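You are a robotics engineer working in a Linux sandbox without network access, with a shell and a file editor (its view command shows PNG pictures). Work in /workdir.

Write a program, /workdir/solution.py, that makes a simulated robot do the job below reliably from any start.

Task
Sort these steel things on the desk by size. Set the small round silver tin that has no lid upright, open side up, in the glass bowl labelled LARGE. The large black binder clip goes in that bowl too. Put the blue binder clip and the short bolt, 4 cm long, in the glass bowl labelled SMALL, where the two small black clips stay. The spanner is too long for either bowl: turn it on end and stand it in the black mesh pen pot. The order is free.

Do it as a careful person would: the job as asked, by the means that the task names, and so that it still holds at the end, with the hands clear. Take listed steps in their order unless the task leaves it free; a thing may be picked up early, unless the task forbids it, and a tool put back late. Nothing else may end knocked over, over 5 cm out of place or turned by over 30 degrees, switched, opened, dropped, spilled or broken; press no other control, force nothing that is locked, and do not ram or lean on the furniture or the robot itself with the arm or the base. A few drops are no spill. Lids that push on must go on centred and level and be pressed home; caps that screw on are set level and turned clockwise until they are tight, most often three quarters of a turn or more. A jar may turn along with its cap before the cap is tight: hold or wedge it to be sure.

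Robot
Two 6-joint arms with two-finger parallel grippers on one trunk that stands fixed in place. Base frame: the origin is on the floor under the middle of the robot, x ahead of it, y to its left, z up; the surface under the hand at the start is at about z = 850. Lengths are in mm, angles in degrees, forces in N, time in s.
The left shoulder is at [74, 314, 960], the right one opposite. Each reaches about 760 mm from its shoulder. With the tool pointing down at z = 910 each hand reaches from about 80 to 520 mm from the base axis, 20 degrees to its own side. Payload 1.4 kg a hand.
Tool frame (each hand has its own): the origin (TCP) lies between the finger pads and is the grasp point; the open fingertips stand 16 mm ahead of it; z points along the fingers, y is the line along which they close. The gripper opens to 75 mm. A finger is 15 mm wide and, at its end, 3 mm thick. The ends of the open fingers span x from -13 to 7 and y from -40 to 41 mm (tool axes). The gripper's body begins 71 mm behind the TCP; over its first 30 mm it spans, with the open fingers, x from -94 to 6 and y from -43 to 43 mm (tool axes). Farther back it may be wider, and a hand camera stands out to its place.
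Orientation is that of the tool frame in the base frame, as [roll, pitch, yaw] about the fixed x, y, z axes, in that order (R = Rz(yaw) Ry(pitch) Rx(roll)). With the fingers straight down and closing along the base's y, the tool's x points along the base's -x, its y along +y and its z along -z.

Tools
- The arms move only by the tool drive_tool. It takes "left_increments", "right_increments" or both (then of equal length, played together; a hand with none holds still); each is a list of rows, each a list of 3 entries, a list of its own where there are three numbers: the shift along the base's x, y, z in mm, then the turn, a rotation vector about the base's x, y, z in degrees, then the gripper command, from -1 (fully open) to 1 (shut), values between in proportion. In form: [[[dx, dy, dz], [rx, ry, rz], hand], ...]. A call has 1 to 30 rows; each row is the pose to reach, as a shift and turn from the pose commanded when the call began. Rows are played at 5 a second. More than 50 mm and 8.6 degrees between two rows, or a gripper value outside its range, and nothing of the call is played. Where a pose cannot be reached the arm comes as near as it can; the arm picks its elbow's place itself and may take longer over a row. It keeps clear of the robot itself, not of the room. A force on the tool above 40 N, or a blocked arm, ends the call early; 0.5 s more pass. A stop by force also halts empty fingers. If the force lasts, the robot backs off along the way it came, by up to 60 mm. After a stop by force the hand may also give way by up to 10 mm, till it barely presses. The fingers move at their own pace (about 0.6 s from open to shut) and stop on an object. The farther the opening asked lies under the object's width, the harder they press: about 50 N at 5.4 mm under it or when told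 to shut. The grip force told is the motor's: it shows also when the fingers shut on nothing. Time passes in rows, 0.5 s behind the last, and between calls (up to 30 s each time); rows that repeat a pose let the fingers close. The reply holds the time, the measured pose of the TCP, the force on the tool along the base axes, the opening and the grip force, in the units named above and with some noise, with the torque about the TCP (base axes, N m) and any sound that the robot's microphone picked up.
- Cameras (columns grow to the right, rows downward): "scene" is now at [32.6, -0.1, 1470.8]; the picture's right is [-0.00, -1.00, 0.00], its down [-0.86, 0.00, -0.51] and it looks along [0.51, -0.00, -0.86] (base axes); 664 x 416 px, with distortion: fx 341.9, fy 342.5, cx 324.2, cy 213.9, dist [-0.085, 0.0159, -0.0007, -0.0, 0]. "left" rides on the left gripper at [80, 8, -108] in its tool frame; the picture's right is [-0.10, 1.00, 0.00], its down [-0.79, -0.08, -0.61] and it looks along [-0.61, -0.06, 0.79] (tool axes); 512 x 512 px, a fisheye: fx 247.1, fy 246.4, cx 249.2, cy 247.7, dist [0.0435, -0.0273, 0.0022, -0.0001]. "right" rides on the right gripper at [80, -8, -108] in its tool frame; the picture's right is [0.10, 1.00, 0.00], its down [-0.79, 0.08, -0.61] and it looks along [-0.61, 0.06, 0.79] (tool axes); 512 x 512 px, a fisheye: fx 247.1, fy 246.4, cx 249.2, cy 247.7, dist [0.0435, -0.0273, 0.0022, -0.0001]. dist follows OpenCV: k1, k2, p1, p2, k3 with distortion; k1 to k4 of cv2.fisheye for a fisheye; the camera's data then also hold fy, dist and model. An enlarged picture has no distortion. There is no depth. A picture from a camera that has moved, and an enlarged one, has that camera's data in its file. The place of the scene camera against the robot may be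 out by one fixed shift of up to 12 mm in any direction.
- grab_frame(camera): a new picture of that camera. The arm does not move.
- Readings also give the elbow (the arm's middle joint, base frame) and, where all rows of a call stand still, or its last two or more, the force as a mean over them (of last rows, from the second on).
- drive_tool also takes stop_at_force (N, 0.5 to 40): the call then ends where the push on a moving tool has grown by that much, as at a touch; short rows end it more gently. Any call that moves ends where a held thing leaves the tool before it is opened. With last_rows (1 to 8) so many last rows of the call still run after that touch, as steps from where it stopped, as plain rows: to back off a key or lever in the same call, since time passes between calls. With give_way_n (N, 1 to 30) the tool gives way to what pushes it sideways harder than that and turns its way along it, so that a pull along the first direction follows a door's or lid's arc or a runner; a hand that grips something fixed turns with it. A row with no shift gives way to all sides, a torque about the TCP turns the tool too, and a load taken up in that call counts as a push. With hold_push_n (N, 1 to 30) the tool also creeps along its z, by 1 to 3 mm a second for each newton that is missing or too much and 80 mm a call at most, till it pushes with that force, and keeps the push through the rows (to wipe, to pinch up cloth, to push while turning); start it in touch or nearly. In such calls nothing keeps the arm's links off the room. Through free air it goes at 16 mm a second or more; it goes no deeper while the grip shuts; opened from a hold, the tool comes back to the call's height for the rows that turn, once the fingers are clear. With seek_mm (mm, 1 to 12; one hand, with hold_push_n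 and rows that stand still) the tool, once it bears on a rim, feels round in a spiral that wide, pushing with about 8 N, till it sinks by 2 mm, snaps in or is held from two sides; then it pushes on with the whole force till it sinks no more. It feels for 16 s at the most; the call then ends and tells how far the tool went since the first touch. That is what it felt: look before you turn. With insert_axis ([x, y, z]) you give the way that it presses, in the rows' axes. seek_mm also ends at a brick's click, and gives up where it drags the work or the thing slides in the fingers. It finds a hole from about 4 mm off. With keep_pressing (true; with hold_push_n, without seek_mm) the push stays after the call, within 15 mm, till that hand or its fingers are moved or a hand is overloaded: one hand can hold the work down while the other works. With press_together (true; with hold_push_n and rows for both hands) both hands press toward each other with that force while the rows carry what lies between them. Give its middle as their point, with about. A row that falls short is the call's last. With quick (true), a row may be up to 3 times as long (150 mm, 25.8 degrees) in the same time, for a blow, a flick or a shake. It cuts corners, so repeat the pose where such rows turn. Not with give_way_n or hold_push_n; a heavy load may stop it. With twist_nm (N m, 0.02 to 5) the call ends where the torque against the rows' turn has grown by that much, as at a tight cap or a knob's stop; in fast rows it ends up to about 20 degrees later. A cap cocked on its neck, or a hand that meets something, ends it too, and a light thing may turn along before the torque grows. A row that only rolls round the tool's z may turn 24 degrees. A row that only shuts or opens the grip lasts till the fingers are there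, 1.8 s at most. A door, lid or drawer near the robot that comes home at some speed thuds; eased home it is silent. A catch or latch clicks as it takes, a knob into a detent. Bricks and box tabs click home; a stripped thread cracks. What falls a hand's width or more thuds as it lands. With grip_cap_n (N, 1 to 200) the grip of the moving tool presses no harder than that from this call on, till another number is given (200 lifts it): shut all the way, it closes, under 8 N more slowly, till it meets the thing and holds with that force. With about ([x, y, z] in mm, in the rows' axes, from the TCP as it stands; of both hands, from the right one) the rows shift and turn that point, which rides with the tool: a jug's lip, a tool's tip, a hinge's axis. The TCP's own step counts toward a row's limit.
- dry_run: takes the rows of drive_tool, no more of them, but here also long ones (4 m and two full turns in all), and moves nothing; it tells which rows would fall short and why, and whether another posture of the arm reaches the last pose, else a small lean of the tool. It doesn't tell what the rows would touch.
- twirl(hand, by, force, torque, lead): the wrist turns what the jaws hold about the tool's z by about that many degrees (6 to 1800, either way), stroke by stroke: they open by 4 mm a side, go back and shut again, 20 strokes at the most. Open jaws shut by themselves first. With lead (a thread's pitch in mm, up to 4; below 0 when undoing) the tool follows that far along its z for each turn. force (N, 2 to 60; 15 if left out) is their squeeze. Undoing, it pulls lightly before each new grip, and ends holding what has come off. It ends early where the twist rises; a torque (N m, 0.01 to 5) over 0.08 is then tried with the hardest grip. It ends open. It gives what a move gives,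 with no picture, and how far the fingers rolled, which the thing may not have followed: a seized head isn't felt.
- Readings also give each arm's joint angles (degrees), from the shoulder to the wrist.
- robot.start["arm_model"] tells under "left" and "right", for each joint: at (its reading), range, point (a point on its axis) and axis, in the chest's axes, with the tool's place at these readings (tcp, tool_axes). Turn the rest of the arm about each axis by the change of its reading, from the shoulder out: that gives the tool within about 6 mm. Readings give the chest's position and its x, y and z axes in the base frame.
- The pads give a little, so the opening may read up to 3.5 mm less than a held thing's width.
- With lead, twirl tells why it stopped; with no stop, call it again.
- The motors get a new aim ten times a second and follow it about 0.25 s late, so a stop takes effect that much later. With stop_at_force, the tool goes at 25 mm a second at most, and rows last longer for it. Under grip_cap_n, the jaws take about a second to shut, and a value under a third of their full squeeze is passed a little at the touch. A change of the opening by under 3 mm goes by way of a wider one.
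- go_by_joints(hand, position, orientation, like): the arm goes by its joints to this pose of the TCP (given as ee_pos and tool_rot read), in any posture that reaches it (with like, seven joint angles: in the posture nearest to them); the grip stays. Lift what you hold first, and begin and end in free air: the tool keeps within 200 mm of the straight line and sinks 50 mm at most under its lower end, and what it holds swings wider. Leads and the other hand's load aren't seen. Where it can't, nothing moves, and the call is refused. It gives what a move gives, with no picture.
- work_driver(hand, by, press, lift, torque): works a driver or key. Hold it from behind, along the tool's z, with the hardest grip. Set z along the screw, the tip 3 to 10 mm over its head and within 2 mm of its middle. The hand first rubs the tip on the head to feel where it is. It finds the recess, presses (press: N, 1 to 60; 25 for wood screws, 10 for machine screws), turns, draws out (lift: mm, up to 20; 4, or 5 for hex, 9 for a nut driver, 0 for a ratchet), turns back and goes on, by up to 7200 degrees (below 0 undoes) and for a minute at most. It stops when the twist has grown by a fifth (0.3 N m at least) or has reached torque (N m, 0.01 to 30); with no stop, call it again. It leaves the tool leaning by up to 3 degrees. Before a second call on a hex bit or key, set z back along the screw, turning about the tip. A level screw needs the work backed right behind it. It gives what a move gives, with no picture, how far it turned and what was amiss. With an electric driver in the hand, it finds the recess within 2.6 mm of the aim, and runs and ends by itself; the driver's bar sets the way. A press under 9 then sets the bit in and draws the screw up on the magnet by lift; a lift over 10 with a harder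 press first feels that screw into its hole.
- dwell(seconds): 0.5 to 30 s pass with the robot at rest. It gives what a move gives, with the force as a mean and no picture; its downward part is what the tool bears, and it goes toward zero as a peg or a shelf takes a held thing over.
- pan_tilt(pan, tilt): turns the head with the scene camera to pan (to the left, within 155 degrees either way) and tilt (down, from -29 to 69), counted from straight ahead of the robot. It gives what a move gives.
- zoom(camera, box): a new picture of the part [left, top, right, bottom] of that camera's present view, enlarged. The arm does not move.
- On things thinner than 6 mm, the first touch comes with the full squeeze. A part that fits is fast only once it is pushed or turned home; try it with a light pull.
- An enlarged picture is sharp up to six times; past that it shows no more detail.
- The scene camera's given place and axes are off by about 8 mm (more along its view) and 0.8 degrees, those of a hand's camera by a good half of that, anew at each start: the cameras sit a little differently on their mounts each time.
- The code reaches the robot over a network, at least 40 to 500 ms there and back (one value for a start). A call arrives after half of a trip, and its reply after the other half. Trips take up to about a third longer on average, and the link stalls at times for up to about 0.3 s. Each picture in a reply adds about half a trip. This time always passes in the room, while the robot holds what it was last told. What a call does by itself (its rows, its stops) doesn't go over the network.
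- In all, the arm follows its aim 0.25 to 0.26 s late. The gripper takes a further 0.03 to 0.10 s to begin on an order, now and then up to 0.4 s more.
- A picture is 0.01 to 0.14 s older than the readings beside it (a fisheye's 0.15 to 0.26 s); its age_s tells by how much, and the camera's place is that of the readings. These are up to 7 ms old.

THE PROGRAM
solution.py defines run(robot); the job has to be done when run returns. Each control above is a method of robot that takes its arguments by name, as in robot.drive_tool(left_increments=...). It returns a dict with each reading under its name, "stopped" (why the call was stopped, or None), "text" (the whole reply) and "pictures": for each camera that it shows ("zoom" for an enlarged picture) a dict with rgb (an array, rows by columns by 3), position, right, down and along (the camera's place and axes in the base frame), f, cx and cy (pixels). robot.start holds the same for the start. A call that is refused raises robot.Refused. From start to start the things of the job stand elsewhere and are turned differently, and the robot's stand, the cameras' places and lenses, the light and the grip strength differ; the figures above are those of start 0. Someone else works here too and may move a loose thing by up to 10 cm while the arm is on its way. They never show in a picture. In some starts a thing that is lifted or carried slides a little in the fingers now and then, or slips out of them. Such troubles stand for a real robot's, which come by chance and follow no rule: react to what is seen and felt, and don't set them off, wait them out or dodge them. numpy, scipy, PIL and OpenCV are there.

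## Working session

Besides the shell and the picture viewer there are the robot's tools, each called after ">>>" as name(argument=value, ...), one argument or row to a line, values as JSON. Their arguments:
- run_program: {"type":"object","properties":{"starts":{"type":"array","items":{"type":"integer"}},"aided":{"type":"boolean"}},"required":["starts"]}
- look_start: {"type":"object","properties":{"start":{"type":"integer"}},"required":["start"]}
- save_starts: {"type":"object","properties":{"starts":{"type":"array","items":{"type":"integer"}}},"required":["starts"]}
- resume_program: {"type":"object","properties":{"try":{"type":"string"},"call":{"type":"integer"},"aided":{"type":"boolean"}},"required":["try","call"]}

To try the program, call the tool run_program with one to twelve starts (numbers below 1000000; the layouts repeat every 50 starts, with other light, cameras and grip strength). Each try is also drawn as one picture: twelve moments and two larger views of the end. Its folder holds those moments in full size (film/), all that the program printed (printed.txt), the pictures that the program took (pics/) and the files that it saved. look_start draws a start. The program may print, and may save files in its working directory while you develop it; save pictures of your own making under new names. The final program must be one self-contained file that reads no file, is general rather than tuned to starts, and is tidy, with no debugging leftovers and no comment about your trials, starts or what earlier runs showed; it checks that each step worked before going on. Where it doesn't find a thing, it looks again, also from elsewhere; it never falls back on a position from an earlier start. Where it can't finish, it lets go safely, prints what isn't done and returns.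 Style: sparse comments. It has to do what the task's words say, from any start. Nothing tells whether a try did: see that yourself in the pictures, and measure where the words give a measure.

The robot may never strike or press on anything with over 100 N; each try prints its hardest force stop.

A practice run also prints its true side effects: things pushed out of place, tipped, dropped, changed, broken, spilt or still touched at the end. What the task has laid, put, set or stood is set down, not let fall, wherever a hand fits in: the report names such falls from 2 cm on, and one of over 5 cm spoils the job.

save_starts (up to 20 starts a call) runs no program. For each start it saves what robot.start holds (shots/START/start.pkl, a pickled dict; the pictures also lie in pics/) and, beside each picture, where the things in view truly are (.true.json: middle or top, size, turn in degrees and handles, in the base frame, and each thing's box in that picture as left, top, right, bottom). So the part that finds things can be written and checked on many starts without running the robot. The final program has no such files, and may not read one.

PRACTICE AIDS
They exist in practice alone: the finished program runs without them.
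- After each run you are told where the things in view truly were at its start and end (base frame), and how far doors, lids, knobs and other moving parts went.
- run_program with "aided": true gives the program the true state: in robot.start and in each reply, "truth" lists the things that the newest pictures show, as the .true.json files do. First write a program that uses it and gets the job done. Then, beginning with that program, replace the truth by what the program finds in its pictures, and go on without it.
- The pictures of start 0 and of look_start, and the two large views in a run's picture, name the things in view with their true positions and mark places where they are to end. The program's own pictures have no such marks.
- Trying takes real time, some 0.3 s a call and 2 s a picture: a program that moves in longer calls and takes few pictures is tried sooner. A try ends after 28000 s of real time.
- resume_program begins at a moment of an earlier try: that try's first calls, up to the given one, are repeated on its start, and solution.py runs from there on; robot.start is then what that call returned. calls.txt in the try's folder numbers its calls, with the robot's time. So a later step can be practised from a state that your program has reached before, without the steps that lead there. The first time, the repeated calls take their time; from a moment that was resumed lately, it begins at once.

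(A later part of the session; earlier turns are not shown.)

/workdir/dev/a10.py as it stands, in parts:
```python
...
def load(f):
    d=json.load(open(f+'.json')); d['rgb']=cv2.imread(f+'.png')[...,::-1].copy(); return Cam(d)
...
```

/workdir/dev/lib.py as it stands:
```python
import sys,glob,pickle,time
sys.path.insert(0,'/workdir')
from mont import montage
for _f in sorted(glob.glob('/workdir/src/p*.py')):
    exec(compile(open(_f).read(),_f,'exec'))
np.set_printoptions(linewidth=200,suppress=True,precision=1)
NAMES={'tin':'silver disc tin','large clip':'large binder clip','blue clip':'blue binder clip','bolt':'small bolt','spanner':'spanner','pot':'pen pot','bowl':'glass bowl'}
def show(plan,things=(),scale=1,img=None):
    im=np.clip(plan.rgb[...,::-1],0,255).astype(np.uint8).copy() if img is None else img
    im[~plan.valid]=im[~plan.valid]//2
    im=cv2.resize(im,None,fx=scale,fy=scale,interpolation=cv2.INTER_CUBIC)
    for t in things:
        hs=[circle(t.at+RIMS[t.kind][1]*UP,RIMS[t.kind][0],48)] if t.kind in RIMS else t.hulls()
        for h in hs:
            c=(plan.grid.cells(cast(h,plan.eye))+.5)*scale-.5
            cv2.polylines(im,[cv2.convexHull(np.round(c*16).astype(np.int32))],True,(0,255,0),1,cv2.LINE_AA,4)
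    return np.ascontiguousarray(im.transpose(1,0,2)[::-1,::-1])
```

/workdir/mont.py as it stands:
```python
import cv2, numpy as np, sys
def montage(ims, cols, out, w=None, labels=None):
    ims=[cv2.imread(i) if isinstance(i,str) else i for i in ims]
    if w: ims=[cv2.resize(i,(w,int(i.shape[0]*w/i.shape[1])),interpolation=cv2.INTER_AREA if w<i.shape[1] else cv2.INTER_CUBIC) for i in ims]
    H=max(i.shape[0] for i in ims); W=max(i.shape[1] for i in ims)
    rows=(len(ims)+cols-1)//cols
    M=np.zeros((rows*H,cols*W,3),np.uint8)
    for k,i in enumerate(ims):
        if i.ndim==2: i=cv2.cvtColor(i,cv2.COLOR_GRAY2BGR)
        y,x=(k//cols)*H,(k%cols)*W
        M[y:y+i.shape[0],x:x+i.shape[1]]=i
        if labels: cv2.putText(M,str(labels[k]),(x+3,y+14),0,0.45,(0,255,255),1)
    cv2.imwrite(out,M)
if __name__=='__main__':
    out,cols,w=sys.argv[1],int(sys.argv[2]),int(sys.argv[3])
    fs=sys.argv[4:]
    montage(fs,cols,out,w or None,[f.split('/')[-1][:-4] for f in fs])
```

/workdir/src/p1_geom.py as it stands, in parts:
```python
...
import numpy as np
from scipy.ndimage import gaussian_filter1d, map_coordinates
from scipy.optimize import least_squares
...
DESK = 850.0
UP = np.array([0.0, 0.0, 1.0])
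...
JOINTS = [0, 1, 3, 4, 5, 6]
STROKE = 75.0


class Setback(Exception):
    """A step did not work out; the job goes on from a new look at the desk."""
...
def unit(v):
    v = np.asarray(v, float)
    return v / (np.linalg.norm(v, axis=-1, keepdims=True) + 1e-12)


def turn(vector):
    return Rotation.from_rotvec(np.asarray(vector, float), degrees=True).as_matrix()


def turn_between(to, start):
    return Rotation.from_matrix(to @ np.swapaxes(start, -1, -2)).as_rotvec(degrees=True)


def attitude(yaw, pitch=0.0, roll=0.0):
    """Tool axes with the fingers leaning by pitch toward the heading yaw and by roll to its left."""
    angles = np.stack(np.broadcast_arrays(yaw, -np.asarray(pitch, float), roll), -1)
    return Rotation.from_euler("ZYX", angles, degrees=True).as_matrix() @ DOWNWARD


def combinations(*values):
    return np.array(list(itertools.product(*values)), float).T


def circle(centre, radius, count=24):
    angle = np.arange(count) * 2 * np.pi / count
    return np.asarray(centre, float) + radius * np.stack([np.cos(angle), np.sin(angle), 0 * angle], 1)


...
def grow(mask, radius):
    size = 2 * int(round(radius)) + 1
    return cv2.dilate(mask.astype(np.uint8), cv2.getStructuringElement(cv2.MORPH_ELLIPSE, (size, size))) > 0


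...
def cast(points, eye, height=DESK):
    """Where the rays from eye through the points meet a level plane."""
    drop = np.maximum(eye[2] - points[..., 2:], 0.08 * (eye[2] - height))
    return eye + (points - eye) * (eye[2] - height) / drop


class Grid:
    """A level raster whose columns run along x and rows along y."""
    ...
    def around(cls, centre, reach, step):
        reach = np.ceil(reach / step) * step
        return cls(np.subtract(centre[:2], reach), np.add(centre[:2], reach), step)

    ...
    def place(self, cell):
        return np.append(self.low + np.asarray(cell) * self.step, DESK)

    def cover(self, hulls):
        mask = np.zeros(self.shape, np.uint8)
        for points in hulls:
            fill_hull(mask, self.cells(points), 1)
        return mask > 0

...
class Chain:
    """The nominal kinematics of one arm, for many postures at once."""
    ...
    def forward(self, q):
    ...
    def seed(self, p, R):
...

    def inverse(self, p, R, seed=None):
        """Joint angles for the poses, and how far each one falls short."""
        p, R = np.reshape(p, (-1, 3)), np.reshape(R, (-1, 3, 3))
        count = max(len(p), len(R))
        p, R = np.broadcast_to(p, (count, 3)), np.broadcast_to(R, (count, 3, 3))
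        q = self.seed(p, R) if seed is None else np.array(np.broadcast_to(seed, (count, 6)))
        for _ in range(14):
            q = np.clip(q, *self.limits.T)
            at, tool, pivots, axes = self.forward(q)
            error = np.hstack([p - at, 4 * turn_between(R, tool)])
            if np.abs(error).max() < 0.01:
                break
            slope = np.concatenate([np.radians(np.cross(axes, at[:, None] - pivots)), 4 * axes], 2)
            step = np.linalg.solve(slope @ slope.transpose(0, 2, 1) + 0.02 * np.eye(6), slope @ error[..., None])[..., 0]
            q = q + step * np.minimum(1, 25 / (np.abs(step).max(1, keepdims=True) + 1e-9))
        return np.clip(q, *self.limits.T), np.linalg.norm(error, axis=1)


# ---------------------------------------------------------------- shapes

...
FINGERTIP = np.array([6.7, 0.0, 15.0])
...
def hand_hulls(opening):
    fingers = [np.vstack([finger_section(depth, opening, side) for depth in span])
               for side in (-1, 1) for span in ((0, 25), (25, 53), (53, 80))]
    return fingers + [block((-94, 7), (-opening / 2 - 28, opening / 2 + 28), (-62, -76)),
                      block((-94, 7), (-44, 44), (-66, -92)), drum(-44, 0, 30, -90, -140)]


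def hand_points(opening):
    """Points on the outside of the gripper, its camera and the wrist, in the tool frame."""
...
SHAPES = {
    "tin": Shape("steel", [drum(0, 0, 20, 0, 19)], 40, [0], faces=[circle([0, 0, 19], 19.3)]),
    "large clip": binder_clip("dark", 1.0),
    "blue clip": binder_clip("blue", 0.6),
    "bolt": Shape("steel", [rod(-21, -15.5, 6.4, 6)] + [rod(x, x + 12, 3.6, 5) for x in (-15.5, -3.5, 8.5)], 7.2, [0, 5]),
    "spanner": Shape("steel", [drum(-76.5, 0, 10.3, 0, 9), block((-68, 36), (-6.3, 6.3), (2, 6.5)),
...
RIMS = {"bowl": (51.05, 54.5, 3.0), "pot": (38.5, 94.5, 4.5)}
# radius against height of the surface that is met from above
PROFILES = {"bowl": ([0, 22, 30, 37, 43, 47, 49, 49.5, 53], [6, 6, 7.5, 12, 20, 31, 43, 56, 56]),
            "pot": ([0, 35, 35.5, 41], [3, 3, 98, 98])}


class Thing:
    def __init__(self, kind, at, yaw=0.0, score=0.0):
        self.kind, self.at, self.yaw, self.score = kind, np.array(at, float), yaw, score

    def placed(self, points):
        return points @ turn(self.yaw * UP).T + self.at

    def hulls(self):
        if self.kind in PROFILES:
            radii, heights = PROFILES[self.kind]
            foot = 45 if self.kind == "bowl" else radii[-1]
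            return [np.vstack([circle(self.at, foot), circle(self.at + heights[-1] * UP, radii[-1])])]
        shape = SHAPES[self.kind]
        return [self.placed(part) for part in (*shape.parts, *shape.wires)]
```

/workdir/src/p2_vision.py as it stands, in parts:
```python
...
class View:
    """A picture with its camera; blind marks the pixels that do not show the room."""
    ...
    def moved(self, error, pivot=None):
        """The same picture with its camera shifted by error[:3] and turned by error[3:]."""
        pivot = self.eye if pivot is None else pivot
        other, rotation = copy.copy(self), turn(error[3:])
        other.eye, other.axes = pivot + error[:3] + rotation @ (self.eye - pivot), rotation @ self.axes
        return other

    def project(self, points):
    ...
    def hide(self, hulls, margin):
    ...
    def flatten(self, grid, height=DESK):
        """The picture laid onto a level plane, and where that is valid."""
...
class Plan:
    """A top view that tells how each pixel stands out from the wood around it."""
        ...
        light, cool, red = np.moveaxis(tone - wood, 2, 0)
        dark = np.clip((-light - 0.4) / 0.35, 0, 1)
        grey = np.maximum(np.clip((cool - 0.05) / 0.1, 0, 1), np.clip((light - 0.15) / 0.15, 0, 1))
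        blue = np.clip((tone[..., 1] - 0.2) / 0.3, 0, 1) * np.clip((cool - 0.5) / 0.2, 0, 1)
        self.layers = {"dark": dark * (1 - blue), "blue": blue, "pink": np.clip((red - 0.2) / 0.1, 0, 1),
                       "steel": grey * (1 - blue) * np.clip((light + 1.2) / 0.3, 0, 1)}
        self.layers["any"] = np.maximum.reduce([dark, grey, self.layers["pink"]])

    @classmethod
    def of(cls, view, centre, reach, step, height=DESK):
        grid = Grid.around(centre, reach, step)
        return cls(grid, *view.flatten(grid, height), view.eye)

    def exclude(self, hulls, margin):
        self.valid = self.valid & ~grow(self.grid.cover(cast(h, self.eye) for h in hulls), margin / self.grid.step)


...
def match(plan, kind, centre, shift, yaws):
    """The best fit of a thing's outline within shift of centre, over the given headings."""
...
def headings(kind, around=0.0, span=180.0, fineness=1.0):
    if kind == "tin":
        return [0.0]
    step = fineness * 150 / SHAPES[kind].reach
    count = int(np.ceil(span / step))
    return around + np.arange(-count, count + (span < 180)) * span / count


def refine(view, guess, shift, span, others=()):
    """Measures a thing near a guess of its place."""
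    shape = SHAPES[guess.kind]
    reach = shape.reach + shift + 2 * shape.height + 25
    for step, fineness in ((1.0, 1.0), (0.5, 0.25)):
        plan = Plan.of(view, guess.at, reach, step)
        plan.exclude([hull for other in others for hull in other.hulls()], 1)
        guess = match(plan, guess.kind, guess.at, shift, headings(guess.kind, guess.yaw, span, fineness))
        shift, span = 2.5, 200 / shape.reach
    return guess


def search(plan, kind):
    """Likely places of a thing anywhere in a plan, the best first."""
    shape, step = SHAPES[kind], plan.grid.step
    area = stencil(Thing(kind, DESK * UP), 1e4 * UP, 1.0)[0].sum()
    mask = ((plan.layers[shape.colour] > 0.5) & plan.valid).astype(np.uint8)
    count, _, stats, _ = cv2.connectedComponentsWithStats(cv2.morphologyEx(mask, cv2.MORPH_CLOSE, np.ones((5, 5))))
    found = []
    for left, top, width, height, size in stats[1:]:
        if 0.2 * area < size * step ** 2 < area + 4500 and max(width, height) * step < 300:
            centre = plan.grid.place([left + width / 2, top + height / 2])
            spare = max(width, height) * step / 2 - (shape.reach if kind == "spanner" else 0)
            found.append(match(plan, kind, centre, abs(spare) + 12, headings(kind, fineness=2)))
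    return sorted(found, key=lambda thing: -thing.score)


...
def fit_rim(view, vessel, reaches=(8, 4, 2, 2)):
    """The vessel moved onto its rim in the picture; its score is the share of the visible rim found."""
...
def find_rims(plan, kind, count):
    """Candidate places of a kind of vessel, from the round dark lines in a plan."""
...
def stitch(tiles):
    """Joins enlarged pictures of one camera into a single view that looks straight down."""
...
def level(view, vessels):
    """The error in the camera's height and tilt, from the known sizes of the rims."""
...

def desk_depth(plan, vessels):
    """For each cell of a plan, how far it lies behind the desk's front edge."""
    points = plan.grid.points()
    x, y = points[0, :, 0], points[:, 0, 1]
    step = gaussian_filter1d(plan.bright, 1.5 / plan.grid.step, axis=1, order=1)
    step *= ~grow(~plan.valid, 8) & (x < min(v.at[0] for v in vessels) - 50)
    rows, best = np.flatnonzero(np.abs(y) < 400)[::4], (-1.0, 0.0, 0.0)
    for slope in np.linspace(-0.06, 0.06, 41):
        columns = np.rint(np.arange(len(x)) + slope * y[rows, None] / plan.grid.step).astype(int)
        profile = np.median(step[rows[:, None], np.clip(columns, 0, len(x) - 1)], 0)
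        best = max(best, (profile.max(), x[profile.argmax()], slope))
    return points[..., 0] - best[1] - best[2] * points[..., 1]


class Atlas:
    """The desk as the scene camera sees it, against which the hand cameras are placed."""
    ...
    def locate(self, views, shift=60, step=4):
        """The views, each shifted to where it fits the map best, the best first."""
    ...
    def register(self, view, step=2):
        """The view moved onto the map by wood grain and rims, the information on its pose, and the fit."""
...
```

```bash
cd /workdir; python3 - <<'EOF'
s=open('src/p1_geom.py').read()
s=s.replace("from scipy.ndimage import gaussian_filter1d, map_coordinates","from scipy.ndimage import distance_transform_edt, gaussian_filter1d, map_coordinates")
s=s.replace("STROKE = 75.0\n","STROKE = 75.0\nFAR = 25.0\n")
a=s.index("    def inverse("); b=s.index("# ---------------------------------------------------------------- shapes")
s=s[:a]+'''    def inverse(self, p, R, seed=None, limits=None, weight=4.0):
        """Joint angles for the poses, and how far each falls short, with a degree counted as weight mm."""
        p, R = np.reshape(p, (-1, 3)), np.reshape(R, (-1, 3, 3))
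        count = max(len(p), len(R))
        p, R = np.broadcast_to(p, (count, 3)), np.broadcast_to(R, (count, 3, 3))
        low, high = (self.limits if limits is None else limits).T
        q = np.clip(self.seed(p, R) if seed is None else np.broadcast_to(seed, (count, 6)), low, high)
        for _ in range(14):
            at, tool, pivots, axes = self.forward(q)
            error = np.hstack([p - at, weight * turn_between(R, tool)])
            if np.abs(error).max() < 0.01:
                break
            slope = np.concatenate([np.radians(np.cross(axes, at[:, None] - pivots)), weight * axes], 2)
            for _ in range(2):
                step = np.linalg.solve(slope @ slope.transpose(0, 2, 1) + 0.02 * np.eye(6), slope @ error[..., None])[..., 0]
                slope[((q <= low) & (step < 0)) | ((q >= high) & (step > 0))] = 0
            q = np.clip(q + step * np.minimum(1, 25 / (np.abs(step).max(1, keepdims=True) + 1e-9)), low, high)
        return q, np.linalg.norm(error, axis=1)


'''+s[b:]
s=s.replace('''def combinations(*values):''','''def carried(points, p, R):
    """Points of the tool frame in the base frame, for one pose or many."""
    return np.float32(points) @ np.float32(np.swapaxes(R, -1, -2)) + np.float32(p)[..., None, :]


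def combinations(*values):''')
a=s.index("# radius against height")
s=s[:a]+'''# radius against height of the surface that is met from above
PROFILES = {"bowl": ([0, 22, 30, 37, 43, 47, 49, 49.5, 53], [6, 6, 7.5, 12, 20, 31, 43, 56, 56]),
            "pot": ([0, 35, 35.5, 41], [3, 3, 98, 98]),
            "tin": ([0, 20], [19, 19])}


def gap_table(radii, heights):
    """Signed distance to a round thing over height and radius, in steps of half a millimetre."""
    solid = np.arange(0, 130, 0.5)[:, None] < np.interp(np.arange(0, 85, 0.5), radii, heights, right=-1)
    return np.float32(distance_transform_edt(~solid) - distance_transform_edt(solid)) / 2


GAPS = {kind: gap_table(*profile) for kind, profile in PROFILES.items()}


class Thing:
    def __init__(self, kind, at, yaw=0.0, score=0.0):
        self.kind, self.at, self.yaw, self.score, self.seen = kind, np.array(at, float), yaw, score, 0.0
        if kind in PROFILES:
            self.reach, self.height = (values[-1] for values in PROFILES[kind])
        else:
            self.reach, self.height = SHAPES[kind].reach, SHAPES[kind].height

    def placed(self, points):
        return points @ turn(self.yaw * UP).T + self.at

    def hulls(self):
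        if self.kind in RIMS:
            return [np.vstack([circle(self.at, min(self.reach, 45)), circle(self.at + self.height * UP, self.reach)])]
        shape = SHAPES[self.kind]
        return [self.placed(part) for part in (*shape.parts, *shape.wires)]

    def gap(self, points):
        """How far the points are from the thing and from the space under it."""
        local = (points - self.at) @ turn(self.yaw * UP)
        if self.kind in GAPS:
            table = GAPS[self.kind]
            row, column = 2 * local[:, 2] + 0.5, 2 * np.hypot(local[:, 0], local[:, 1]) + 0.5
            return table[np.clip(row, 0, len(table) - 1).astype(int), np.minimum(column, table.shape[1] - 1).astype(int)]
        shape, gap = SHAPES[self.kind], np.inf
        for part in (*shape.parts, *shape.wires):
            outside = np.maximum(part.min(0) - 50 * UP - local, local - part.max(0))
            gap = np.minimum(gap, np.linalg.norm(np.maximum(outside, 0), axis=1) + np.minimum(outside.max(1), 0))
        return gap


class Heap:
    """Things of unknown shape: the cells that they cover, and a height that they stay under."""

    def __init__(self, grid, mask, height):
        self.grid, self.height = grid, height
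        self.reach = max(grid.shape) * grid.step / 2
        self.at = grid.place(np.array(grid.shape[::-1]) / 2)
        outside, inside = (cv2.distanceTransform(np.uint8(m), cv2.DIST_L2, 5) for m in (~mask, mask))
        self.distance = (np.minimum(outside, 1e3) - inside) * grid.step

    def gap(self, points):
        beside, above = self.grid.read(self.distance, points), points[:, 2] - DESK - self.height
        return np.hypot(np.maximum(beside, 0), np.maximum(above, 0)) + np.minimum(np.maximum(beside, above), 0)


def clearance(points, obstacles):
    """The least gap between each set of points and the obstacles, up to FAR."""
    flat = points.reshape(-1, 3)
    gaps = np.full(len(flat), FAR, np.float32)
    for obstacle in obstacles:
        near = np.flatnonzero(flat[:, 2] < obstacle.at[2] + obstacle.height + FAR)
        for axis in (0, 1):
            near = near[np.abs(flat[near, axis] - obstacle.at[axis]) < obstacle.reach + FAR]
        gaps[near] = np.minimum(gaps[near], obstacle.gap(flat[near]))
    return gaps.reshape(points.shape[:-1]).min(-1)
'''
open('src/p1_geom.py','w').write(s)

s=open('src/p2_vision.py').read()
a=s.index("    @classmethod\n    def of("); b=s.index("    def exclude(")
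s=s[:a]+s[b:]
a=s.index("def refine("); b=s.index("def search(")
s=s[:a]+s[b:]
s=s.replace('''def desk_depth(plan, vessels):
    """For each cell of a plan, how far it lies behind the desk's front edge."""''','''def front_edge(plan, vessels):
    """The line x = offset + slope * y of the desk's front edge."""''')
s=s.replace("    return points[..., 0] - best[1] - best[2] * points[..., 1]\n","    return best[1:]\n")
open('src/p2_vision.py','w').write(s)
EOF
cat > src/p3_desk.py <<'EOF'


# ---------------------------------------------------------------- the desk

GOALS = {"tin": "LARGE", "large clip": "LARGE", "blue clip": "SMALL", "bolt": "SMALL", "spanner": "pot"}
LEAST_FIT = {"tin": 0.42, "large clip": 0.42, "blue clip": 0.35, "spanner": 0.3, "bolt": 0.22}


class Desk:
    """What is known of the desk: its map, the vessels, the loose things and the clutter."""

    def __init__(self, robot):
        self.robot, self.error = robot, None
        self.grid = Grid((260, -620), (820, 620), 1.0)
        self.vessels, self.things, self.clutter = {}, {}, []
        self.edge = self.whole = self.view = self.atlas = None

    def obstacles(self):
        return [*self.vessels.values(), *self.things.values(), *self.clutter]

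    def depth(self, points):
        return points[..., 0] - self.edge[0] - self.edge[1] * points[..., 1]

    def enlarge(self, point, half_angle):
        """An enlarged picture of the scene camera around a point."""
        half = half_angle * self.whole.focal[0] * np.array([1, 0.625])
        middle = np.clip(self.whole.project(np.array(point, float)), half, np.array(self.whole.blind.shape[::-1]) - half)
        box = [int(value) for value in (*(middle - half), *(middle + half))]
        return View(self.robot.zoom(camera="scene", box=box)["pictures"]["zoom"])

    def plan(self, view, grid, hidden=()):
        """A top view of the desk alone, without what the given things cover."""
        rgb, valid = view.flatten(grid)
        covered = grid.cover(cast(hull, view.eye) for thing in hidden for hull in thing.hulls())
        return Plan(grid, rgb, valid & (self.depth(grid.points()) > 1.5) & ~grow(covered, 1.5 / grid.step), view.eye)

    def measure(self, view, guess, shift, span):
        """A thing's place and heading, within shift and span of a guess."""
        hidden = [thing for thing in (*self.vessels.values(), *self.things.values()) if thing.kind != guess.kind]
        reach = guess.reach + shift + 2 * guess.height + 25
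        for step, fineness in ((1.0, 1.0), (0.5, 0.25)):
            plan = self.plan(view, Grid.around(guess.at, reach, step), hidden)
            guess = match(plan, guess.kind, guess.at, shift, headings(guess.kind, guess.yaw, span, fineness))
            shift, span = 2.5, 200 / guess.reach
        return guess

    def find_vessels(self, view):
        plan, found = Plan(self.grid, *view.flatten(self.grid), view.eye), []
        for kind, count, least in (("bowl", 2, 0.55), ("pot", 1, 0.4)):
            fits = sorted((fit_rim(view, rim) for rim in find_rims(plan, kind, count + 2)), key=lambda v: -v.score)
            fits = [v for k, v in enumerate(fits) if v.score > least and v.seen > 0.5
                    and all(np.linalg.norm(v.at - other.at) > 60 for other in fits[:k])]
            if len(fits) < count:
                raise Setback(f"a {kind} was not found")
            found += fits[:count]
        return found

    def name_bowls(self, bowls):
        """SMALL is the bowl that holds the two black clips; later on each keeps the name of the nearest."""
        if self.vessels:
            order = [np.linalg.norm(a.at - self.vessels["SMALL"].at) + np.linalg.norm(b.at - self.vessels["LARGE"].at)
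                     for a, b in (bowls, bowls[::-1])]
        else:
            order = [-cv2.erode(np.uint8(self.contents(self.view, bowl)[1]["dark"]), np.ones((9, 9))).sum(dtype=int)
                     for bowl in bowls]
            note("bowl darkness", order)  #D
        return dict(zip(("SMALL", "LARGE"), bowls if order[0] <= order[1] else bowls[::-1]))

    def contents(self, view, bowl):
        """A plan of a bowl's floor, and masks of the colours that lie on it."""
        grid = Grid.around(bowl.at, 80, 0.5)
        rgb, valid = view.flatten(grid, DESK + 11)
        plan = Plan(grid, rgb, valid, view.eye)
        rim = np.zeros(grid.shape, np.uint8)
        line = cast(circle(bowl.at + RIMS["bowl"][1] * UP, RIMS["bowl"][0], 90), view.eye, DESK + 11)
        width = 6 * (view.eye[2] - DESK - 11) / (view.eye[2] - DESK - RIMS["bowl"][1])
        cv2.polylines(rim, [np.rint(grid.cells(line)).astype(np.int32)], True, 1, int(width / grid.step))
        label = cv2.morphologyEx(np.uint8(plan.layers["pink"] > 0.5), cv2.MORPH_CLOSE, np.ones((13, 13)))
        plan.valid = valid & (rim == 0) & ~grow(label, 2) & grid.cover([circle(bowl.at, 39)])
        return plan, {colour: (plan.layers[colour] > 0.5) & plan.valid for colour in ("dark", "blue", "steel")}

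    def find_things(self, view, kinds):
        """Searches a view for the given kinds, on the part of the desk in front of and beside the vessels."""
        plan = self.plan(view, self.grid, [*self.vessels.values(), *self.things.values()])
        back = max(vessel.at[0] for vessel in self.vessels.values()) + 90
        for kind in sorted(kinds, key=list(LEAST_FIT).index):
            fits = [thing for thing in search(plan, kind) if thing.at[0] < back and thing.score > LEAST_FIT[kind]]
            note("search", kind, [(f.at[:2].round().tolist(), round(f.score, 2)) for f in fits])  #D
            if fits:
                home = self.vessels[GOALS[kind]].at
                best = max(fits, key=lambda thing: thing.score - np.linalg.norm(thing.at - home) / 2000)
                self.things[kind] = self.measure(view, best, 4, 10)
                plan.exclude(self.things[kind].hulls(), 3)
        return plan

    def survey(self):
        """Maps the desk anew; the arms have to be out of the way."""
        if self.whole is None:
            self.robot.pan_tilt(pan=0, tilt=53)
            self.robot.dwell(seconds=0.5)
            self.whole = View(self.robot.grab_frame(camera="scene")["pictures"]["scene"])
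        view = stitch([self.enlarge((x, y, DESK), 0.27) for x in (400, 600) for y in (-330, 0, 330)])
        if self.error is None:
            self.error = level(view, self.find_vessels(view))
        self.view = view = view.moved(self.error)
        vessels = self.find_vessels(view)
        self.vessels, self.things = {**self.name_bowls(vessels[:2]), "pot": vessels[2]}, {}
        plan = Plan(self.grid, *view.flatten(self.grid), view.eye)
        self.edge = self.edge or front_edge(plan, vessels)
        self.atlas = Atlas(plan, self.depth(self.grid.points()), vessels)
        plan = self.find_things(view, GOALS)
        plan.exclude([hull for thing in (*vessels, *self.things.values()) for hull in thing.hulls()], 8)
        odd = (plan.layers["any"] > 0.5) & plan.valid & (self.depth(self.grid.points()) > 6)
        self.clutter = [Heap(self.grid, cv2.morphologyEx(np.uint8(odd), cv2.MORPH_OPEN, np.ones((4, 4))) > 0, 45)]
EOF
cat > src/p4_arm.py <<'EOF'


# ---------------------------------------------------------------- the arms

# joint zeros (6), base shift (3), camera shift (3) and turn (3), give of four joints per N m
SPREAD = np.array([1.5, 1.5, 1.5, 4, 1.5, 4, 15, 15, 10, 5, 5, 5, 0.6, 0.6, 0.6, 0.08, 0.1, 0.3, 0.6])
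TYPICAL = np.concatenate([np.zeros(15), [0.1, 0.15, 0.4, 0.8]])
LINK_MASSES = (1.5, 1.0, 0.45, 0.4, 0.75)
SINGULAR = np.array([0, 0, 10, 0, 12, 0])


class Arm:
    """One arm. Poses are true poses on the map; joint angles are as the motors read them."""

    def __init__(self, robot, side, desk):
        self.robot, self.side, self.desk = robot, side, desk
        self.sign = 1 if side == "left" else -1
        self.chain = Chain(robot.start["arm_model"][side], np.array(robot.start["chest position"]))
        self.read(robot.start)
        self.aim, self.opening, self.load = self.q, STROKE, None
        camera, (p, R) = View(robot.start["pictures"][side]), self.reported
        self.mount = R.T @ (camera.eye - p), R.T @ camera.axes
        self.fit, self.sightings, self.tips = TYPICAL.copy(), [], None

    def read(self, reply):
        self.reported = (np.array(reply[f"{self.side}_ee_pos"]),
                         Rotation.from_euler("xyz", reply[f"{self.side}_tool_rot"], degrees=True).as_matrix())
        self.q = self.chain.inverse(*self.reported, np.array(reply[f"{self.side}_joint angles"])[JOINTS])[0][0]
        self.width = reply[f"{self.side}_width"]

    # kinematics

    def offsets(self, q, fit):
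        """How far the joints truly stand from their readings."""
        tcp, tool, pivots, axes = self.chain.forward(q)
        centres = [(pivots[:, 1] + pivots[:, 2]) / 2, (pivots[:, 2] + pivots[:, 3]) / 2, pivots[:, 3], pivots[:, 4],
                   (pivots[:, 5] + tcp) / 2 - 20 * tool[:, :, 0]]
        torque = np.zeros((len(tcp), 6))
        for link, (mass, centre) in enumerate(zip(LINK_MASSES, centres), 2):
            moment = np.cross(centre[:, None] - pivots[:, :link], -UP) * mass * 9.81e-3
            torque[:, :link] += (moment * axes[:, :link]).sum(2)
        return fit[:6] + torque * np.pad(fit[15:], 1)

    def poses(self, q, fit=None):
        fit = self.fit if fit is None else fit
        p, R = self.chain.forward(q + self.offsets(q, fit))[:2]
        return p + fit[6:9], R

    def pose(self):
        return [part[0] for part in self.poses(self.q)]

    def camera_mount(self, fit):
        return self.mount[0] + fit[9:12], turn(fit[12:15]) @ self.mount[1]

    def solve(self, p, R, seed=None, weight=4.0):
        """Joint angles for true poses, and how many degrees each keeps from the limits (below 0: out of reach)."""
        limits = self.chain.limits + self.offsets(self.q, self.fit).T + [1.5, -1.5]
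        q, short = self.chain.inverse(p - self.fit[6:9], R, seed, limits, weight)
        q = q - self.offsets(q - self.fit[:6], self.fit)
        spare = (np.minimum(q - self.chain.limits[:, 0], self.chain.limits[:, 1] - q) - SINGULAR).min(1)
        return q, np.where(short < 0.5, spare, -short)

    def body(self):
        points = hand_points(self.opening if self.load is None else self.width)
        return points if self.load is None else np.vstack([points, self.load.points])

    # motion

    def play(self, path, **options):
        """Sends joint aims as rows."""
        path = np.clip(np.atleast_2d(path), *(self.chain.limits + [0.5, -0.5]).T)
        for first in range(0, len(path), 28):
            part = path[first:first + 28]
            p, R = self.chain.forward(np.vstack([self.aim, part]))[:2]
            rows = [[(p[k] - p[0]).tolist(), turn_between(R[k], R[0]).tolist(), 1 - 2 * self.opening / STROKE]
                    for k in range(1, len(p))]
            reply = self.robot.drive_tool(**{f"{self.side}_increments": rows}, **options)
            self.read(reply)
            trouble = reply["stopped"] or next((key for key in reply if "out of reach" in key), None)
            self.aim = self.q if trouble else part[-1]
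            if trouble:
                raise Setback(f"the {self.side} arm stopped: {trouble}")

    def follow(self, path, pace=1.0):
        """Moves the aim through a joint path at an even speed, easing in and out."""
        path = np.vstack([self.aim, path])
        path = np.vstack([np.linspace(a, b, int(np.abs(b - a).max()) + 2)[1:] for a, b in zip(path[:-1], path[1:])])
        path = np.vstack([self.aim, path])
        p, R = self.chain.forward(path)[:2]
        lengths = np.maximum.reduce([np.linalg.norm(np.diff(p, axis=0), axis=1) / 36, np.abs(np.diff(path, axis=0)).max(1) / 7,
                                     np.linalg.norm(turn_between(R[1:], R[:-1]), axis=1) / 7])
        clock = np.append(0, np.cumsum(lengths + 1e-9)) / pace
        count = int(clock[-1] + 0.5) + 1 + 2 * (clock[-1] > 2)
        speed = np.minimum(np.minimum(np.arange(count), np.arange(count)[::-1]) * 0.3 + 0.4, 1)
        moments = np.cumsum(speed) / speed.sum() * clock[-1]
        self.play(np.column_stack([np.interp(moments, clock, joint) for joint in path.T]))

    def column(self, q, top):
        """The joint path straight up from a posture; where a joint runs out, the hand leans."""
        p, R = (part[0] for part in self.poses(q))
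        heights = np.arange(top - p[2], 0, -15)[::-1]
        if not len(heights):
            return q[None]
        return np.vstack([q, self.solve(p + heights[:, None] * UP, R, q, 0.3)[0]])

    def rise(self, height, pace=0.5):
        self.follow(self.column(self.q, self.pose()[0][2] + height), pace)

    def route(self, goal):
        """Up, across and down, no higher than it takes to stay well clear of everything."""
        ends, body = self.poses(np.array([self.q, goal]))[0][:, 2], self.body()
        for top in (0, *(ends.max() + np.array([0, 20, 40, 65, 90, 120, 160, 200]))):
            up, down = self.column(self.q, top), self.column(goal, top)[::-1]
            across = np.linspace(up[-1], down[0], int(np.abs(down[0] - up[-1]).max() / 1.5) + 2)
            points = carried(body, *self.poses(across))
            if min(clearance(points, self.desk.obstacles()).min(), points[..., 2].min() - DESK - 5) > 22:
                return up, across, down
        raise Setback(f"the {self.side} arm found no free way")

    def travel(self, goal):
        up, across, down = self.route(goal)
        pace = 1.0 if self.load is None else 0.7
        if len(up) > 1:
            self.follow(up, 0.7 * pace)
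        self.follow(across, pace)
        if len(down) > 1:
            self.follow(down + (self.aim - self.q) / 2, 0.6 * pace)

    def steer(self, p, R, gain=1.0):
        """Moves the aim by what the hand still lacks of a pose."""
        self.follow(self.aim + gain * (self.solve(p, R, self.q, 1.0)[0] - self.q), 0.4)

    def settle(self, p, R):
        """Brings the hand over a point; its height matters little."""
        for _ in range(5):
            at, now = self.pose()
            if np.linalg.norm((p - at)[:2]) < 1.5 and np.linalg.norm(turn_between(R, now)) < 2.5:
                break
            self.steer(np.append(p[:2], at[2]), R)

    def lower(self, p, R, slow=8.0):
        """Sinks straight down to a pose, or until the hand meets something; tells how far above it that was."""
        pressed, sinking = 0.0, False
        for _ in range(60):
            left = self.pose()[0][2] - p[2]
            if left < 0.8 or pressed > (3.5 if sinking else 14):
                break
            step = min(max(0.6 * (left - slow), 2.0), 15, max(left, 1.2)) if pressed < 1 or not sinking else 2.0
            self.steer(p + (left - step) * UP, R)
            sunk = left - (self.pose()[0][2] - p[2])
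            sinking = sinking or sunk > 0.7
            pressed = pressed + step - sunk if sunk < 0.3 * step else 0.0
            note("   lower", round(step, 1), round(sunk, 1), (self.pose()[0] - p).round(1), turn_between(self.pose()[1], R).round(1), level=2)  #D
        return self.pose()[0][2] - p[2]

    def open(self, opening):
        self.opening = min(opening, STROKE)
        self.play(self.aim)

    def shut(self, force):
        self.opening = 0.0
        self.play([self.aim] * 4, grip_cap_n=force)

    def park(self):
        if not self.desk.vessels:
            self.rise(max(0.0, DESK + 170 - self.pose()[0][2]), 0.8)
        goal = self.solve(np.array([272, 512 * self.sign, DESK + 170]), attitude(45 * self.sign, 15))[0][0]
        self.travel(goal)

    # sight

    def place_camera(self, view, q, fit):
        (p,), (R,) = self.poses(q, fit)
        eye, axes = self.camera_mount(fit)
        other = copy.copy(view)
        other.eye, other.axes = p + R @ eye, R @ axes
        return other

    def picture(self):
        """A picture of the hand camera at its best known place, with the hand masked out."""
        self.read(self.robot.dwell(seconds=0.5))
        view = View(self.robot.grab_frame(camera=self.side)["pictures"][self.side])
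        R = view.axes @ self.mount[1].T
        q = self.chain.inverse(view.eye - R @ self.mount[0], R, self.q)[0][0]
        view = self.place_camera(view, q, self.fit)
        hulls = hand_hulls(self.width) + ([] if self.load is None else self.load.hulls)
        view.hide([carried(hull, *self.poses(q))[0] for hull in hulls], 8 if self.tips is not None else 16)
        view.q = q
        return view

    def look(self):
        """A picture registered on the map; each one that fits refines the arm's calibration."""
        view, atlas = self.picture(), self.desk.atlas
        placed, information, quality = atlas.register(view) if len(self.sightings) > 1 else (view, None, 0.0)
        if quality < 0.5 and len(self.sightings) < 4:
            errors = combinations((-4.5, 0, 4.5, 9), (-9, -4.5, 0, 4.5, 9)).T / (1 + len(self.sightings))
            guesses = [self.place_camera(view, view.q + [0, 0, 0, bend, 0, twist], self.fit) for bend, twist in errors]
            for guess in atlas.locate(guesses)[:4]:
                placed, information, quality = max((placed, information, quality), atlas.register(guess), key=lambda r: r[2])
                if quality > 0.55:
                    break
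        note("  look", self.side, round(quality, 2), (placed.eye - view.eye).round(1), turn_between(placed.axes, view.axes).round(1))  #D
        if quality < 0.45:
            return view
        spread = 4 * np.linalg.inv(information) + np.diag([0.5] * 3 + [0.15] * 3) ** 2
        self.sightings.append((view.q, placed.eye, placed.axes, np.linalg.cholesky(np.linalg.inv(spread)).T))
        self.refit()
        return placed

    def refit(self):
        q, eyes, axes, weights = (np.array(part) for part in zip(*self.sightings))
        weights[-1] *= 1.5

        def misfit(x):
            fit = TYPICAL + x * SPREAD
            (p, R), (eye, mount) = self.poses(q, fit), self.camera_mount(fit)
            errors = np.hstack([p + R @ eye - eyes, turn_between(R @ mount, axes)])
            parts = [(weights @ errors[..., None]).ravel(), x]
            if self.tips is not None:
                view, pixels, points = self.tips
                view.eye, view.axes = eye, mount
                parts.append((view.project(points) - pixels).ravel() / 1.5)
            return np.concatenate(parts)

        result = least_squares(misfit, (self.fit - TYPICAL) / SPREAD, loss="soft_l1", f_scale=2.5)
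        self.fit = TYPICAL + result.x * SPREAD
        note("  refit", len(q), round(result.cost), self.fit.round(1), level=2)  #D

    def find_tips(self, views):
        """The fingertips are where the part that stays dark in all pictures ends."""
        view = copy.copy(views[0])
        view.eye, view.axes = self.camera_mount(self.fit)
        lightest = np.max([v.bright - np.percentile(v.bright, 80) for v in views], 0)
        points, pixels = FINGERTIP + np.outer([-1, 1], [0, self.width / 2 + 1.5, 0]), []
        for column, row in np.rint(view.project(points)).astype(int):
            window = cv2.resize(lightest[row - 25:row + 35, column - 25:column + 25], None, fx=4, fy=4)
            _, labels = cv2.connectedComponents(np.uint8(window < np.percentile(window, (4, 70)).mean()))
            cells = np.argwhere(labels == np.bincount(labels[-1], minlength=2)[1:].argmax() + 1)
            if not len(cells) or cells[0, 0] == 0:
                return
            pixels.append((cells[cells[:, 0] < cells[0, 0] + 6].mean(0)[::-1] - 1.5) / 4 + [column - 25, row - 25])
        note("  tips", (np.array(pixels) - view.project(points)).round(1).tolist())  #D
        self.tips = view, np.array(pixels), points
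        self.refit()

    def viewpoint(self, target, height, yaws, margin=22.0):
        """A posture from which the camera sees a place from as straight above as can be."""
        yaw, pitch, roll, dx, dy = combinations(yaws, (0, 12, 24, 36), (-25, 0, 25), (-180, -130, -90, -55, -25, 0),
                                                (-100, -50, 0, 50, 100))
        R, (eye, axes) = attitude(yaw, pitch, roll), self.camera_mount(self.fit)
        offset = np.column_stack([dx, dy, np.full_like(dx, height)])
        p = target + offset - R @ eye
        sight = np.einsum("nij,ni->nj", R @ axes, -unit(offset))
        cost = np.hypot(dx, dy) + 0.4 * np.abs(roll) + 300 * np.maximum(np.abs(sight[:, 0]) - 0.4, 0)
        cost += 400 * np.maximum(np.abs(sight[:, 1] + 0.42) - 0.12, 0)
        for batch in np.array_split(np.argsort(cost), len(cost) // 150):
            q, spare = self.solve(p[batch], R[batch])
            points = carried(self.body(), p[batch], R[batch])
            lowered = points - np.float32(max(margin - 22, 0) * UP)
            good = (spare > 4) & (clearance(lowered, self.desk.obstacles()) > 22) & (lowered[..., 2].min(1) > DESK + 35)
            if good.any():
                return q[good.argmax()]
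        return None

    def calibrate(self):
        """Looks at the desk from several postures until the arm's errors are known."""
        vessels = sorted((vessel.at for vessel in self.desk.vessels.values()), key=lambda at: -self.sign * at[1])
        near, middle, views = vessels[0], vessels[1], []
        stations = [((near + middle) / 2 - [70, 0, 0], 260, 0), (near - [70, 0, 0], 250, -80), (middle - [60, 0, 0], 240, 70),
                    (near - [20, 0, 0], 170, 0), (near - [130, 0, 0], 190, 75), (middle - [130, 0, 0], 200, -40),
                    (near - [100, 0, 0], 260, 30), (middle - [100, 0, 0], 270, 0)]
        for target, height, twist in stations:
            ahead = target - self.chain.pivots[0]
            yaw = np.degrees(np.arctan2(ahead[1], ahead[0])) + self.sign * twist
            q = self.viewpoint(target, height, yaw + np.array([-12, 0, 12]), 22 if self.sightings else 50)
            if q is not None:
                self.travel(q)
                views.append(self.look())
            if len(self.sightings) >= 5:
                break
        if len(self.sightings) < 3:
            raise Setback(f"the {self.side} arm could not be calibrated")
        self.find_tips(views)
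EOF
cat >> dev/lib.py <<'EOF'
def note(*a,level=1):
    if level<=LEVEL: print(*a)
LEVEL=1
EOF
cat > dev/t2.py <<'EOF'
from lib import *
import lib
class Fake:
    def __init__(s,log):
        s.start=log[0][1]; s.pics=[e for e in log if e[0]=='pic']; s.tiles=[e for e in s.pics if e[3]=='tile']; s.k=0
    def pan_tilt(s,**k): return {}
    def dwell(s,**k): return s.cur[5] if hasattr(s,'cur') else {}
    def grab_frame(s,camera): return {'pictures':{camera:s.pics[0][4] if camera=='scene' else s.cur[4]}}
    def zoom(s,**k): s.k+=1; return {'pictures':{'zoom':s.tiles[(s.k-1)%6][4]}}
ims=[]
for run in ['004_start0','004_start1','004_start3']:
    log=pickle.load(open(f'runs/{run}/log.pkl','rb')); f=Fake(log); d=Desk(f); t0=time.time(); d.survey(); print('survey',time.time()-t0,{k:v.at.round() for k,v in d.vessels.items()})
    for side in('left','right'):
        a=Arm(f,side,d); views=[]
        for k,e in enumerate([e for e in f.pics if e[1]==side][:9]):
            f.cur=e; t0=time.time(); p0=a.poses(a.chain.inverse(np.array(e[5][side+'_ee_pos']),Rotation.from_euler('xyz',e[5][side+'_tool_rot'],degrees=True).as_matrix())[0])[0][0]
            views.append(a.look()); print('      t %.1f'%(time.time()-t0),'tcp moved',a.pose()[0]-p0)
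            if k==4: a.find_tips(views)
        print(a.fit)
        v=views[-1]; im=v.rgb[...,::-1].copy(); im[v.blind>0]=im[v.blind>0]//2+np.uint8([0,60,0])
        for u in a.tips[1]: cv2.circle(im,tuple(np.rint(u).astype(int)),2,(0,0,255),-1)
        ims.append(im)
montage(ims,3,'v/a.png')
EOF
python3 dev/t2.py
```

```text
bowl darkness [np.int64(0), np.int64(-703)]
search tin [([460.0, 339.0], 0.64)]
search large clip [([374.0, 252.0], 0.73)]
search blue clip [([421.0, -181.0], 0.61), ([617.0, -477.0], 0.51)]
search spanner [([355.0, 136.0], 0.63)]
search bolt [([352.0, -87.0], 0.47), ([621.0, -501.0], 0.31)]
survey 11.422213792800903 {'SMALL': array([525., -73., 850.]), 'LARGE': array([533., 190., 850.]), 'pot': array([486.,  61., 850.])}
  look left 0.85 [-24.9  -0.6  13.4] [-1.8 -2.6  1. ]
      t 0.6 tcp moved [-17.1  -3.1  16.3]
  look left 0.88 [ 5.1  2.5 -2.4] [ 0.8 -0.2 -0.2]
      t 0.6 tcp moved [ 2.1  3.2 -3.7]
  look left 0.82 [-0.5 -1.1 -0.4] [ 0.1 -0.1 -0. ]
      t 0.3 tcp moved [-0.8 -0.1  1.2]
  look left 0.85 [-0.5  1.3 -0.1] [-0.1 -0.2  0.3]
      t 0.3 tcp moved [ 1.3  0.1 -2.1]
  look left 0.84 [-1.2  1.4  0.7] [-0.8 -0.2  0. ]
      t 0.3 tcp moved [-0.9 -1.   2. ]
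  tips [[1.4, 1.0], [-0.7, 1.5]]
  look left 0.83 [-0.4 -1.2  0.6] [ 0.2  0.1 -0.2]
      t 0.3 tcp moved [-0.2 -0.5 -0.3]
  look left 0.86 [ 0.2  2.  -1.3] [-0.  -0.1 -0. ]
      t 0.3 tcp moved [-0.7  0.8  0.1]
  look left 0.87 [-0.5  0.1  0.2] [-0.1  0.2 -0.3]
      t 0.3 tcp moved [-0.4 -0.2 -0.2]
  look left 0.82 [-0.8 -0.1 -0.3] [ 0.  -0.2  0.3]
      t 0.3 tcp moved [0.  0.2 0. ]
[  0.8  -1.2  -0.3  -1.3   1.1   1.5 -17.7   4.1   4.7  -2.4  -2.7  -2.5   0.   -0.4  -0.1   0.1   0.1   0.4   1.2]
  look right 0.89 [-6.5 -3.4  8.1] [-1.6  1.5  1.3]
      t 0.5 tcp moved [-9.9 -4.3  3.8]
  look right 0.83 [-2.4 -1.5 -1.7] [ 0.5 -0.2 -0.2]
      t 0.5 tcp moved [-2.  -1.9 -1.4]
  look right 0.83 [ 1.3  1.2 -0.7] [-0.2  0.1  0. ]
      t 0.3 tcp moved [-0.3  1.2 -1. ]
  look right 0.88 [-3.   5.7 -3. ] [-0.1 -0.8  0.5]
      t 0.3 tcp moved [-0.6  2.3  3.8]
  look right 0.89 [1.  1.4 0.7] [-0.2  0.3 -0.1]
      t 0.3 tcp moved [-0.  -0.  -0.9]
  tips [[1.7, 3.6], [1.0, 2.5]]
  look right 0.84 [-0.7  0.1 -1.7] [-0.1 -0.7 -0.1]
      t 0.3 tcp moved [ 0.2 -0.3 -0.1]
  look right 0.84 [-3.9 -2.2 -4.2] [ 0.  0. -0.]
      t 0.3 tcp moved [-2.4 -1.1 -3.4]
  look right 0.88 [ 0.3  2.7 -0.3] [-0.3  0.1  0.3]
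      t 0.4 tcp moved [-0.4  0.4 -0.2]
  look right 0.88 [ 1.1  1.  -0.2] [ 0.2 -0.   0.1]
      t 0.3 tcp moved [0.3 0.5 0.1]
[ -0.2  -0.5  -2.8   6.1   0.9  -1.7  -1.5   9.  -12.8   2.5  -0.    5.9  -0.3  -0.7  -0.1   0.1   0.    0.2   0.8]
bowl darkness [np.int64(-53), np.int64(-791)]
search tin [([490.0, 294.0], 0.62)]
search large clip [([441.0, 92.0], 0.8)]
search blue clip [([450.0, -279.0], 0.6), ([632.0, -517.0], 0.52)]
search spanner [([371.0, 28.0], 0.61)]
search bolt [([494.0, -119.0], 0.47)]
survey 12.995419979095459 {'SMALL': array([ 532., -260.,  850.]), 'LARGE': array([537., 135., 850.]), 'pot': array([557.,  -1., 850.])}
  look left 0.86 [-0.7 13.1  7.7] [0.3 2.7 0.6]
      t 0.6 tcp moved [-5.1 13.4  4.5]
  look left 0.88 [-7.5  2.  -2.4] [-0.1 -1.  -0.4]
      t 0.6 tcp moved [-4.  -0.2  0.3]
  look left 0.86 [0.2 0.4 0.2] [ 0.  0. -0.]
      t 0.3 tcp moved [ 0.4  0.1 -0.6]
  look left 0.86 [-0.4 -0.5 -0. ] [ 0.1 -0.3  0.4]
      t 0.4 tcp moved [0.3 0.4 0.6]
  look left 0.8 [-5.2 -0.2 -0.2] [-0.1 -0.8 -0.2]
      t 0.3 tcp moved [-0.2 -0.6 -2.8]
  tips [[-0.4, 4.6], [0.6, 4.4]]
  look left 0.86 [0.5 0.  0.2] [-0.   0.2 -0.1]
      t 0.4 tcp moved [ 0.3 -0.3  0. ]
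  look left 0.86 [ 0.2  0.9 -0.5] [ 0.2 -0.2  0. ]
      t 0.4 tcp moved [-0.3  0.6  0.4]
  look left 0.87 [-1.1 -1.2 -0.6] [ 0.1 -0.  -0.2]
      t 0.4 tcp moved [-0.3 -0.7 -0.4]
  look left 0.85 [ 1.9 -0.  -0.4] [0.  0.3 0.2]
      t 0.4 tcp moved [ 0.5  0.3 -0.2]
[-0.8 -0.5 -0.8  3.2 -0.7 -0.2  1.   4.3  0.2  1.6  2.8  0.3  0.4 -0.2 -0.1  0.1  0.2  0.4  1.3]
  look right 0.86 [-12.1  12.    6.1] [ 1.7 -1.4 -1.3]
      t 0.6 tcp moved [-7.8 11.9  9.2]
  look right 0.83 [-4.   1.  -0.1] [-0.1 -0.2 -0. ]
      t 0.5 tcp moved [-3.6 -3.4  0.7]
  look right 0.82 [ 0.4  1.  -1.1] [-0.1  0.3  0. ]
      t 0.3 tcp moved [-1.  -0.8 -2.4]
  look right 0.88 [2.3 4.2 3. ] [-0.2  0.3  0.2]
      t 0.4 tcp moved [2.5 0.5 4.7]
  look right 0.89 [ 1.9 -0.8  0.8] [ 0.2  0.5 -0. ]
      t 0.3 tcp moved [-0.2  0.2  0.8]
  tips [[3.2, -1.3], [-0.6, -1.9]]
  look right 0.82 [ 1.9 -3.6  1.1] [-0.2  0.  -0. ]
      t 0.4 tcp moved [-1.  -3.3  2.3]
  look right 0.83 [0.3 0.3 0.6] [-0.  -0.  -0.1]
      t 0.3 tcp moved [0.4 0.4 0.3]
  look right 0.86 [ 0.7  0.1 -0. ] [0.2 0.1 0.4]
      t 0.4 tcp moved [0.  0.5 0.2]
  look right 0.85 [ 0.5 -0.5 -0.6] [ 0.4 -0.1  0.3]
      t 0.3 tcp moved [ 0.3  0.3 -0.1]
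[ 0.3 -0.5 -1.4  1.3 -0.3  1.8 -6.5  4.4  0.8 -6.2  2.3  3.4  0.2 -0.3 -0.   0.1  0.1  0.3  0.8]
bowl darkness [np.int64(-101), np.int64(-195)]
search tin [([553.0, 370.0], 0.6)]
search large clip [([459.0, 179.0], 0.78)]
search blue clip [([500.0, -206.0], 0.6), ([703.0, -524.0], 0.5)]
search spanner [([471.0, 41.0], 0.63)]
search bolt [([521.0, -146.0], 0.4), ([728.0, 151.0], 0.35), ([706.0, -546.0], 0.32)]
survey 14.347607135772705 {'SMALL': array([ 596., -245.,  850.]), 'LARGE': array([614., 161., 850.]), 'pot': array([641.,  10., 850.])}
  look left 0.92 [22.7 24.6 11.3] [-1.1  2.4  3.5]
      t 0.6 tcp moved [20.8 23.2  8.9]
  look left 0.92 [ -3.7 -10.    1.3] [ 0.5  0.6 -0.5]
      t 0.6 tcp moved [-0.9 -6.5  1.2]
  look left 0.9 [-0.4  0.6 -1.7] [-0.1 -0.2  0.1]
      t 0.3 tcp moved [ 0.3  0.2 -1.1]
  look left 0.91 [ 0.7 -1.5  0.9] [0.1 0.1 0.4]
      t 0.4 tcp moved [-0.1 -0.   1.8]
  look left 0.88 [-6.2 -1.8  1.2] [-0.7 -0.7  0. ]
      t 0.4 tcp moved [-1.2 -2.8 -1.9]
  tips [[-0.7, 0.5], [-2.8, 0.5]]
  look left 0.89 [-0.1  0.2  0.2] [-0.   0.1 -0.3]
      t 0.4 tcp moved [-0.  -0.4 -0.2]
  look left 0.92 [ 1.7  0.5 -0.8] [0.2 0.1 0.1]
      t 0.4 tcp moved [0.1 0.5 0.3]
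  look left 0.93 [ 0.3 -0.7 -0. ] [-0.1  0.3 -0.2]
      t 0.4 tcp moved [-0.2 -0.6 -0.1]
  look left 0.9 [1.7 0.  1.7] [0.1 0.3 0.2]
      t 0.4 tcp moved [0.5 0.  0.3]
[ 0.3 -0.2 -1.2  4.  -0.8  4.2 36.6 14.9 -0.2  6.   3.6 -4.8  0.1 -0.1 -0.   0.1  0.1  0.5  0.7]
  look right 0.9 [40.  -3.1  8.3] [-3.6  3.7  5.8]
      t 0.7 tcp moved [24.7 -2.3 -1.7]
  look right 0.88 [-2.5 -1.7 -0.9] [-0.2 -0.5 -0.1]
      t 0.5 tcp moved [ 1.9 -2.6 -0.7]
  look right 0.88 [ 1.5  0.  -1.3] [ 0.1 -0.2  0.1]
      t 0.3 tcp moved [-0.5  3.4 -0.2]
  look right 0.93 [-3.5  8.7 -2.5] [-0.2 -0.8  0. ]
      t 0.4 tcp moved [-0.7  3.1  7. ]
  look right 0.92 [0.8 0.  0.5] [ 0.1  0.3 -0.1]
      t 0.3 tcp moved [-0.4 -0.1 -0.1]
  tips [[-0.4, -1.2], [-3.2, -2.1]]
  look right 0.9 [-0.4 -2.6  1.3] [-0.2  0.  -0. ]
      t 0.4 tcp moved [-1.4 -2.2  1.7]
  look right 0.85 [-5.3 -1.7 -4.3] [ 0.2 -0.1 -0.3]
      t 0.4 tcp moved [-2.4 -0.5 -3.6]
  look right 0.92 [ 0.5  0.8 -1.9] [ 0.3 -0.   0.4]
      t 0.4 tcp moved [-0.3  0.4 -0.5]
  look right 0.9 [ 0.1 -0.  -0.1] [ 0.5 -0.4  0.3]
      t 0.3 tcp moved [0.3 0.3 0.6]
[ -0.4   0.5  -3.2   7.2  -0.4  -7.   36.3  12.2 -11.6   2.9   3.8   6.9  -0.1  -0.4   0.3   0.1  -0.    0.3   0.8]
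```

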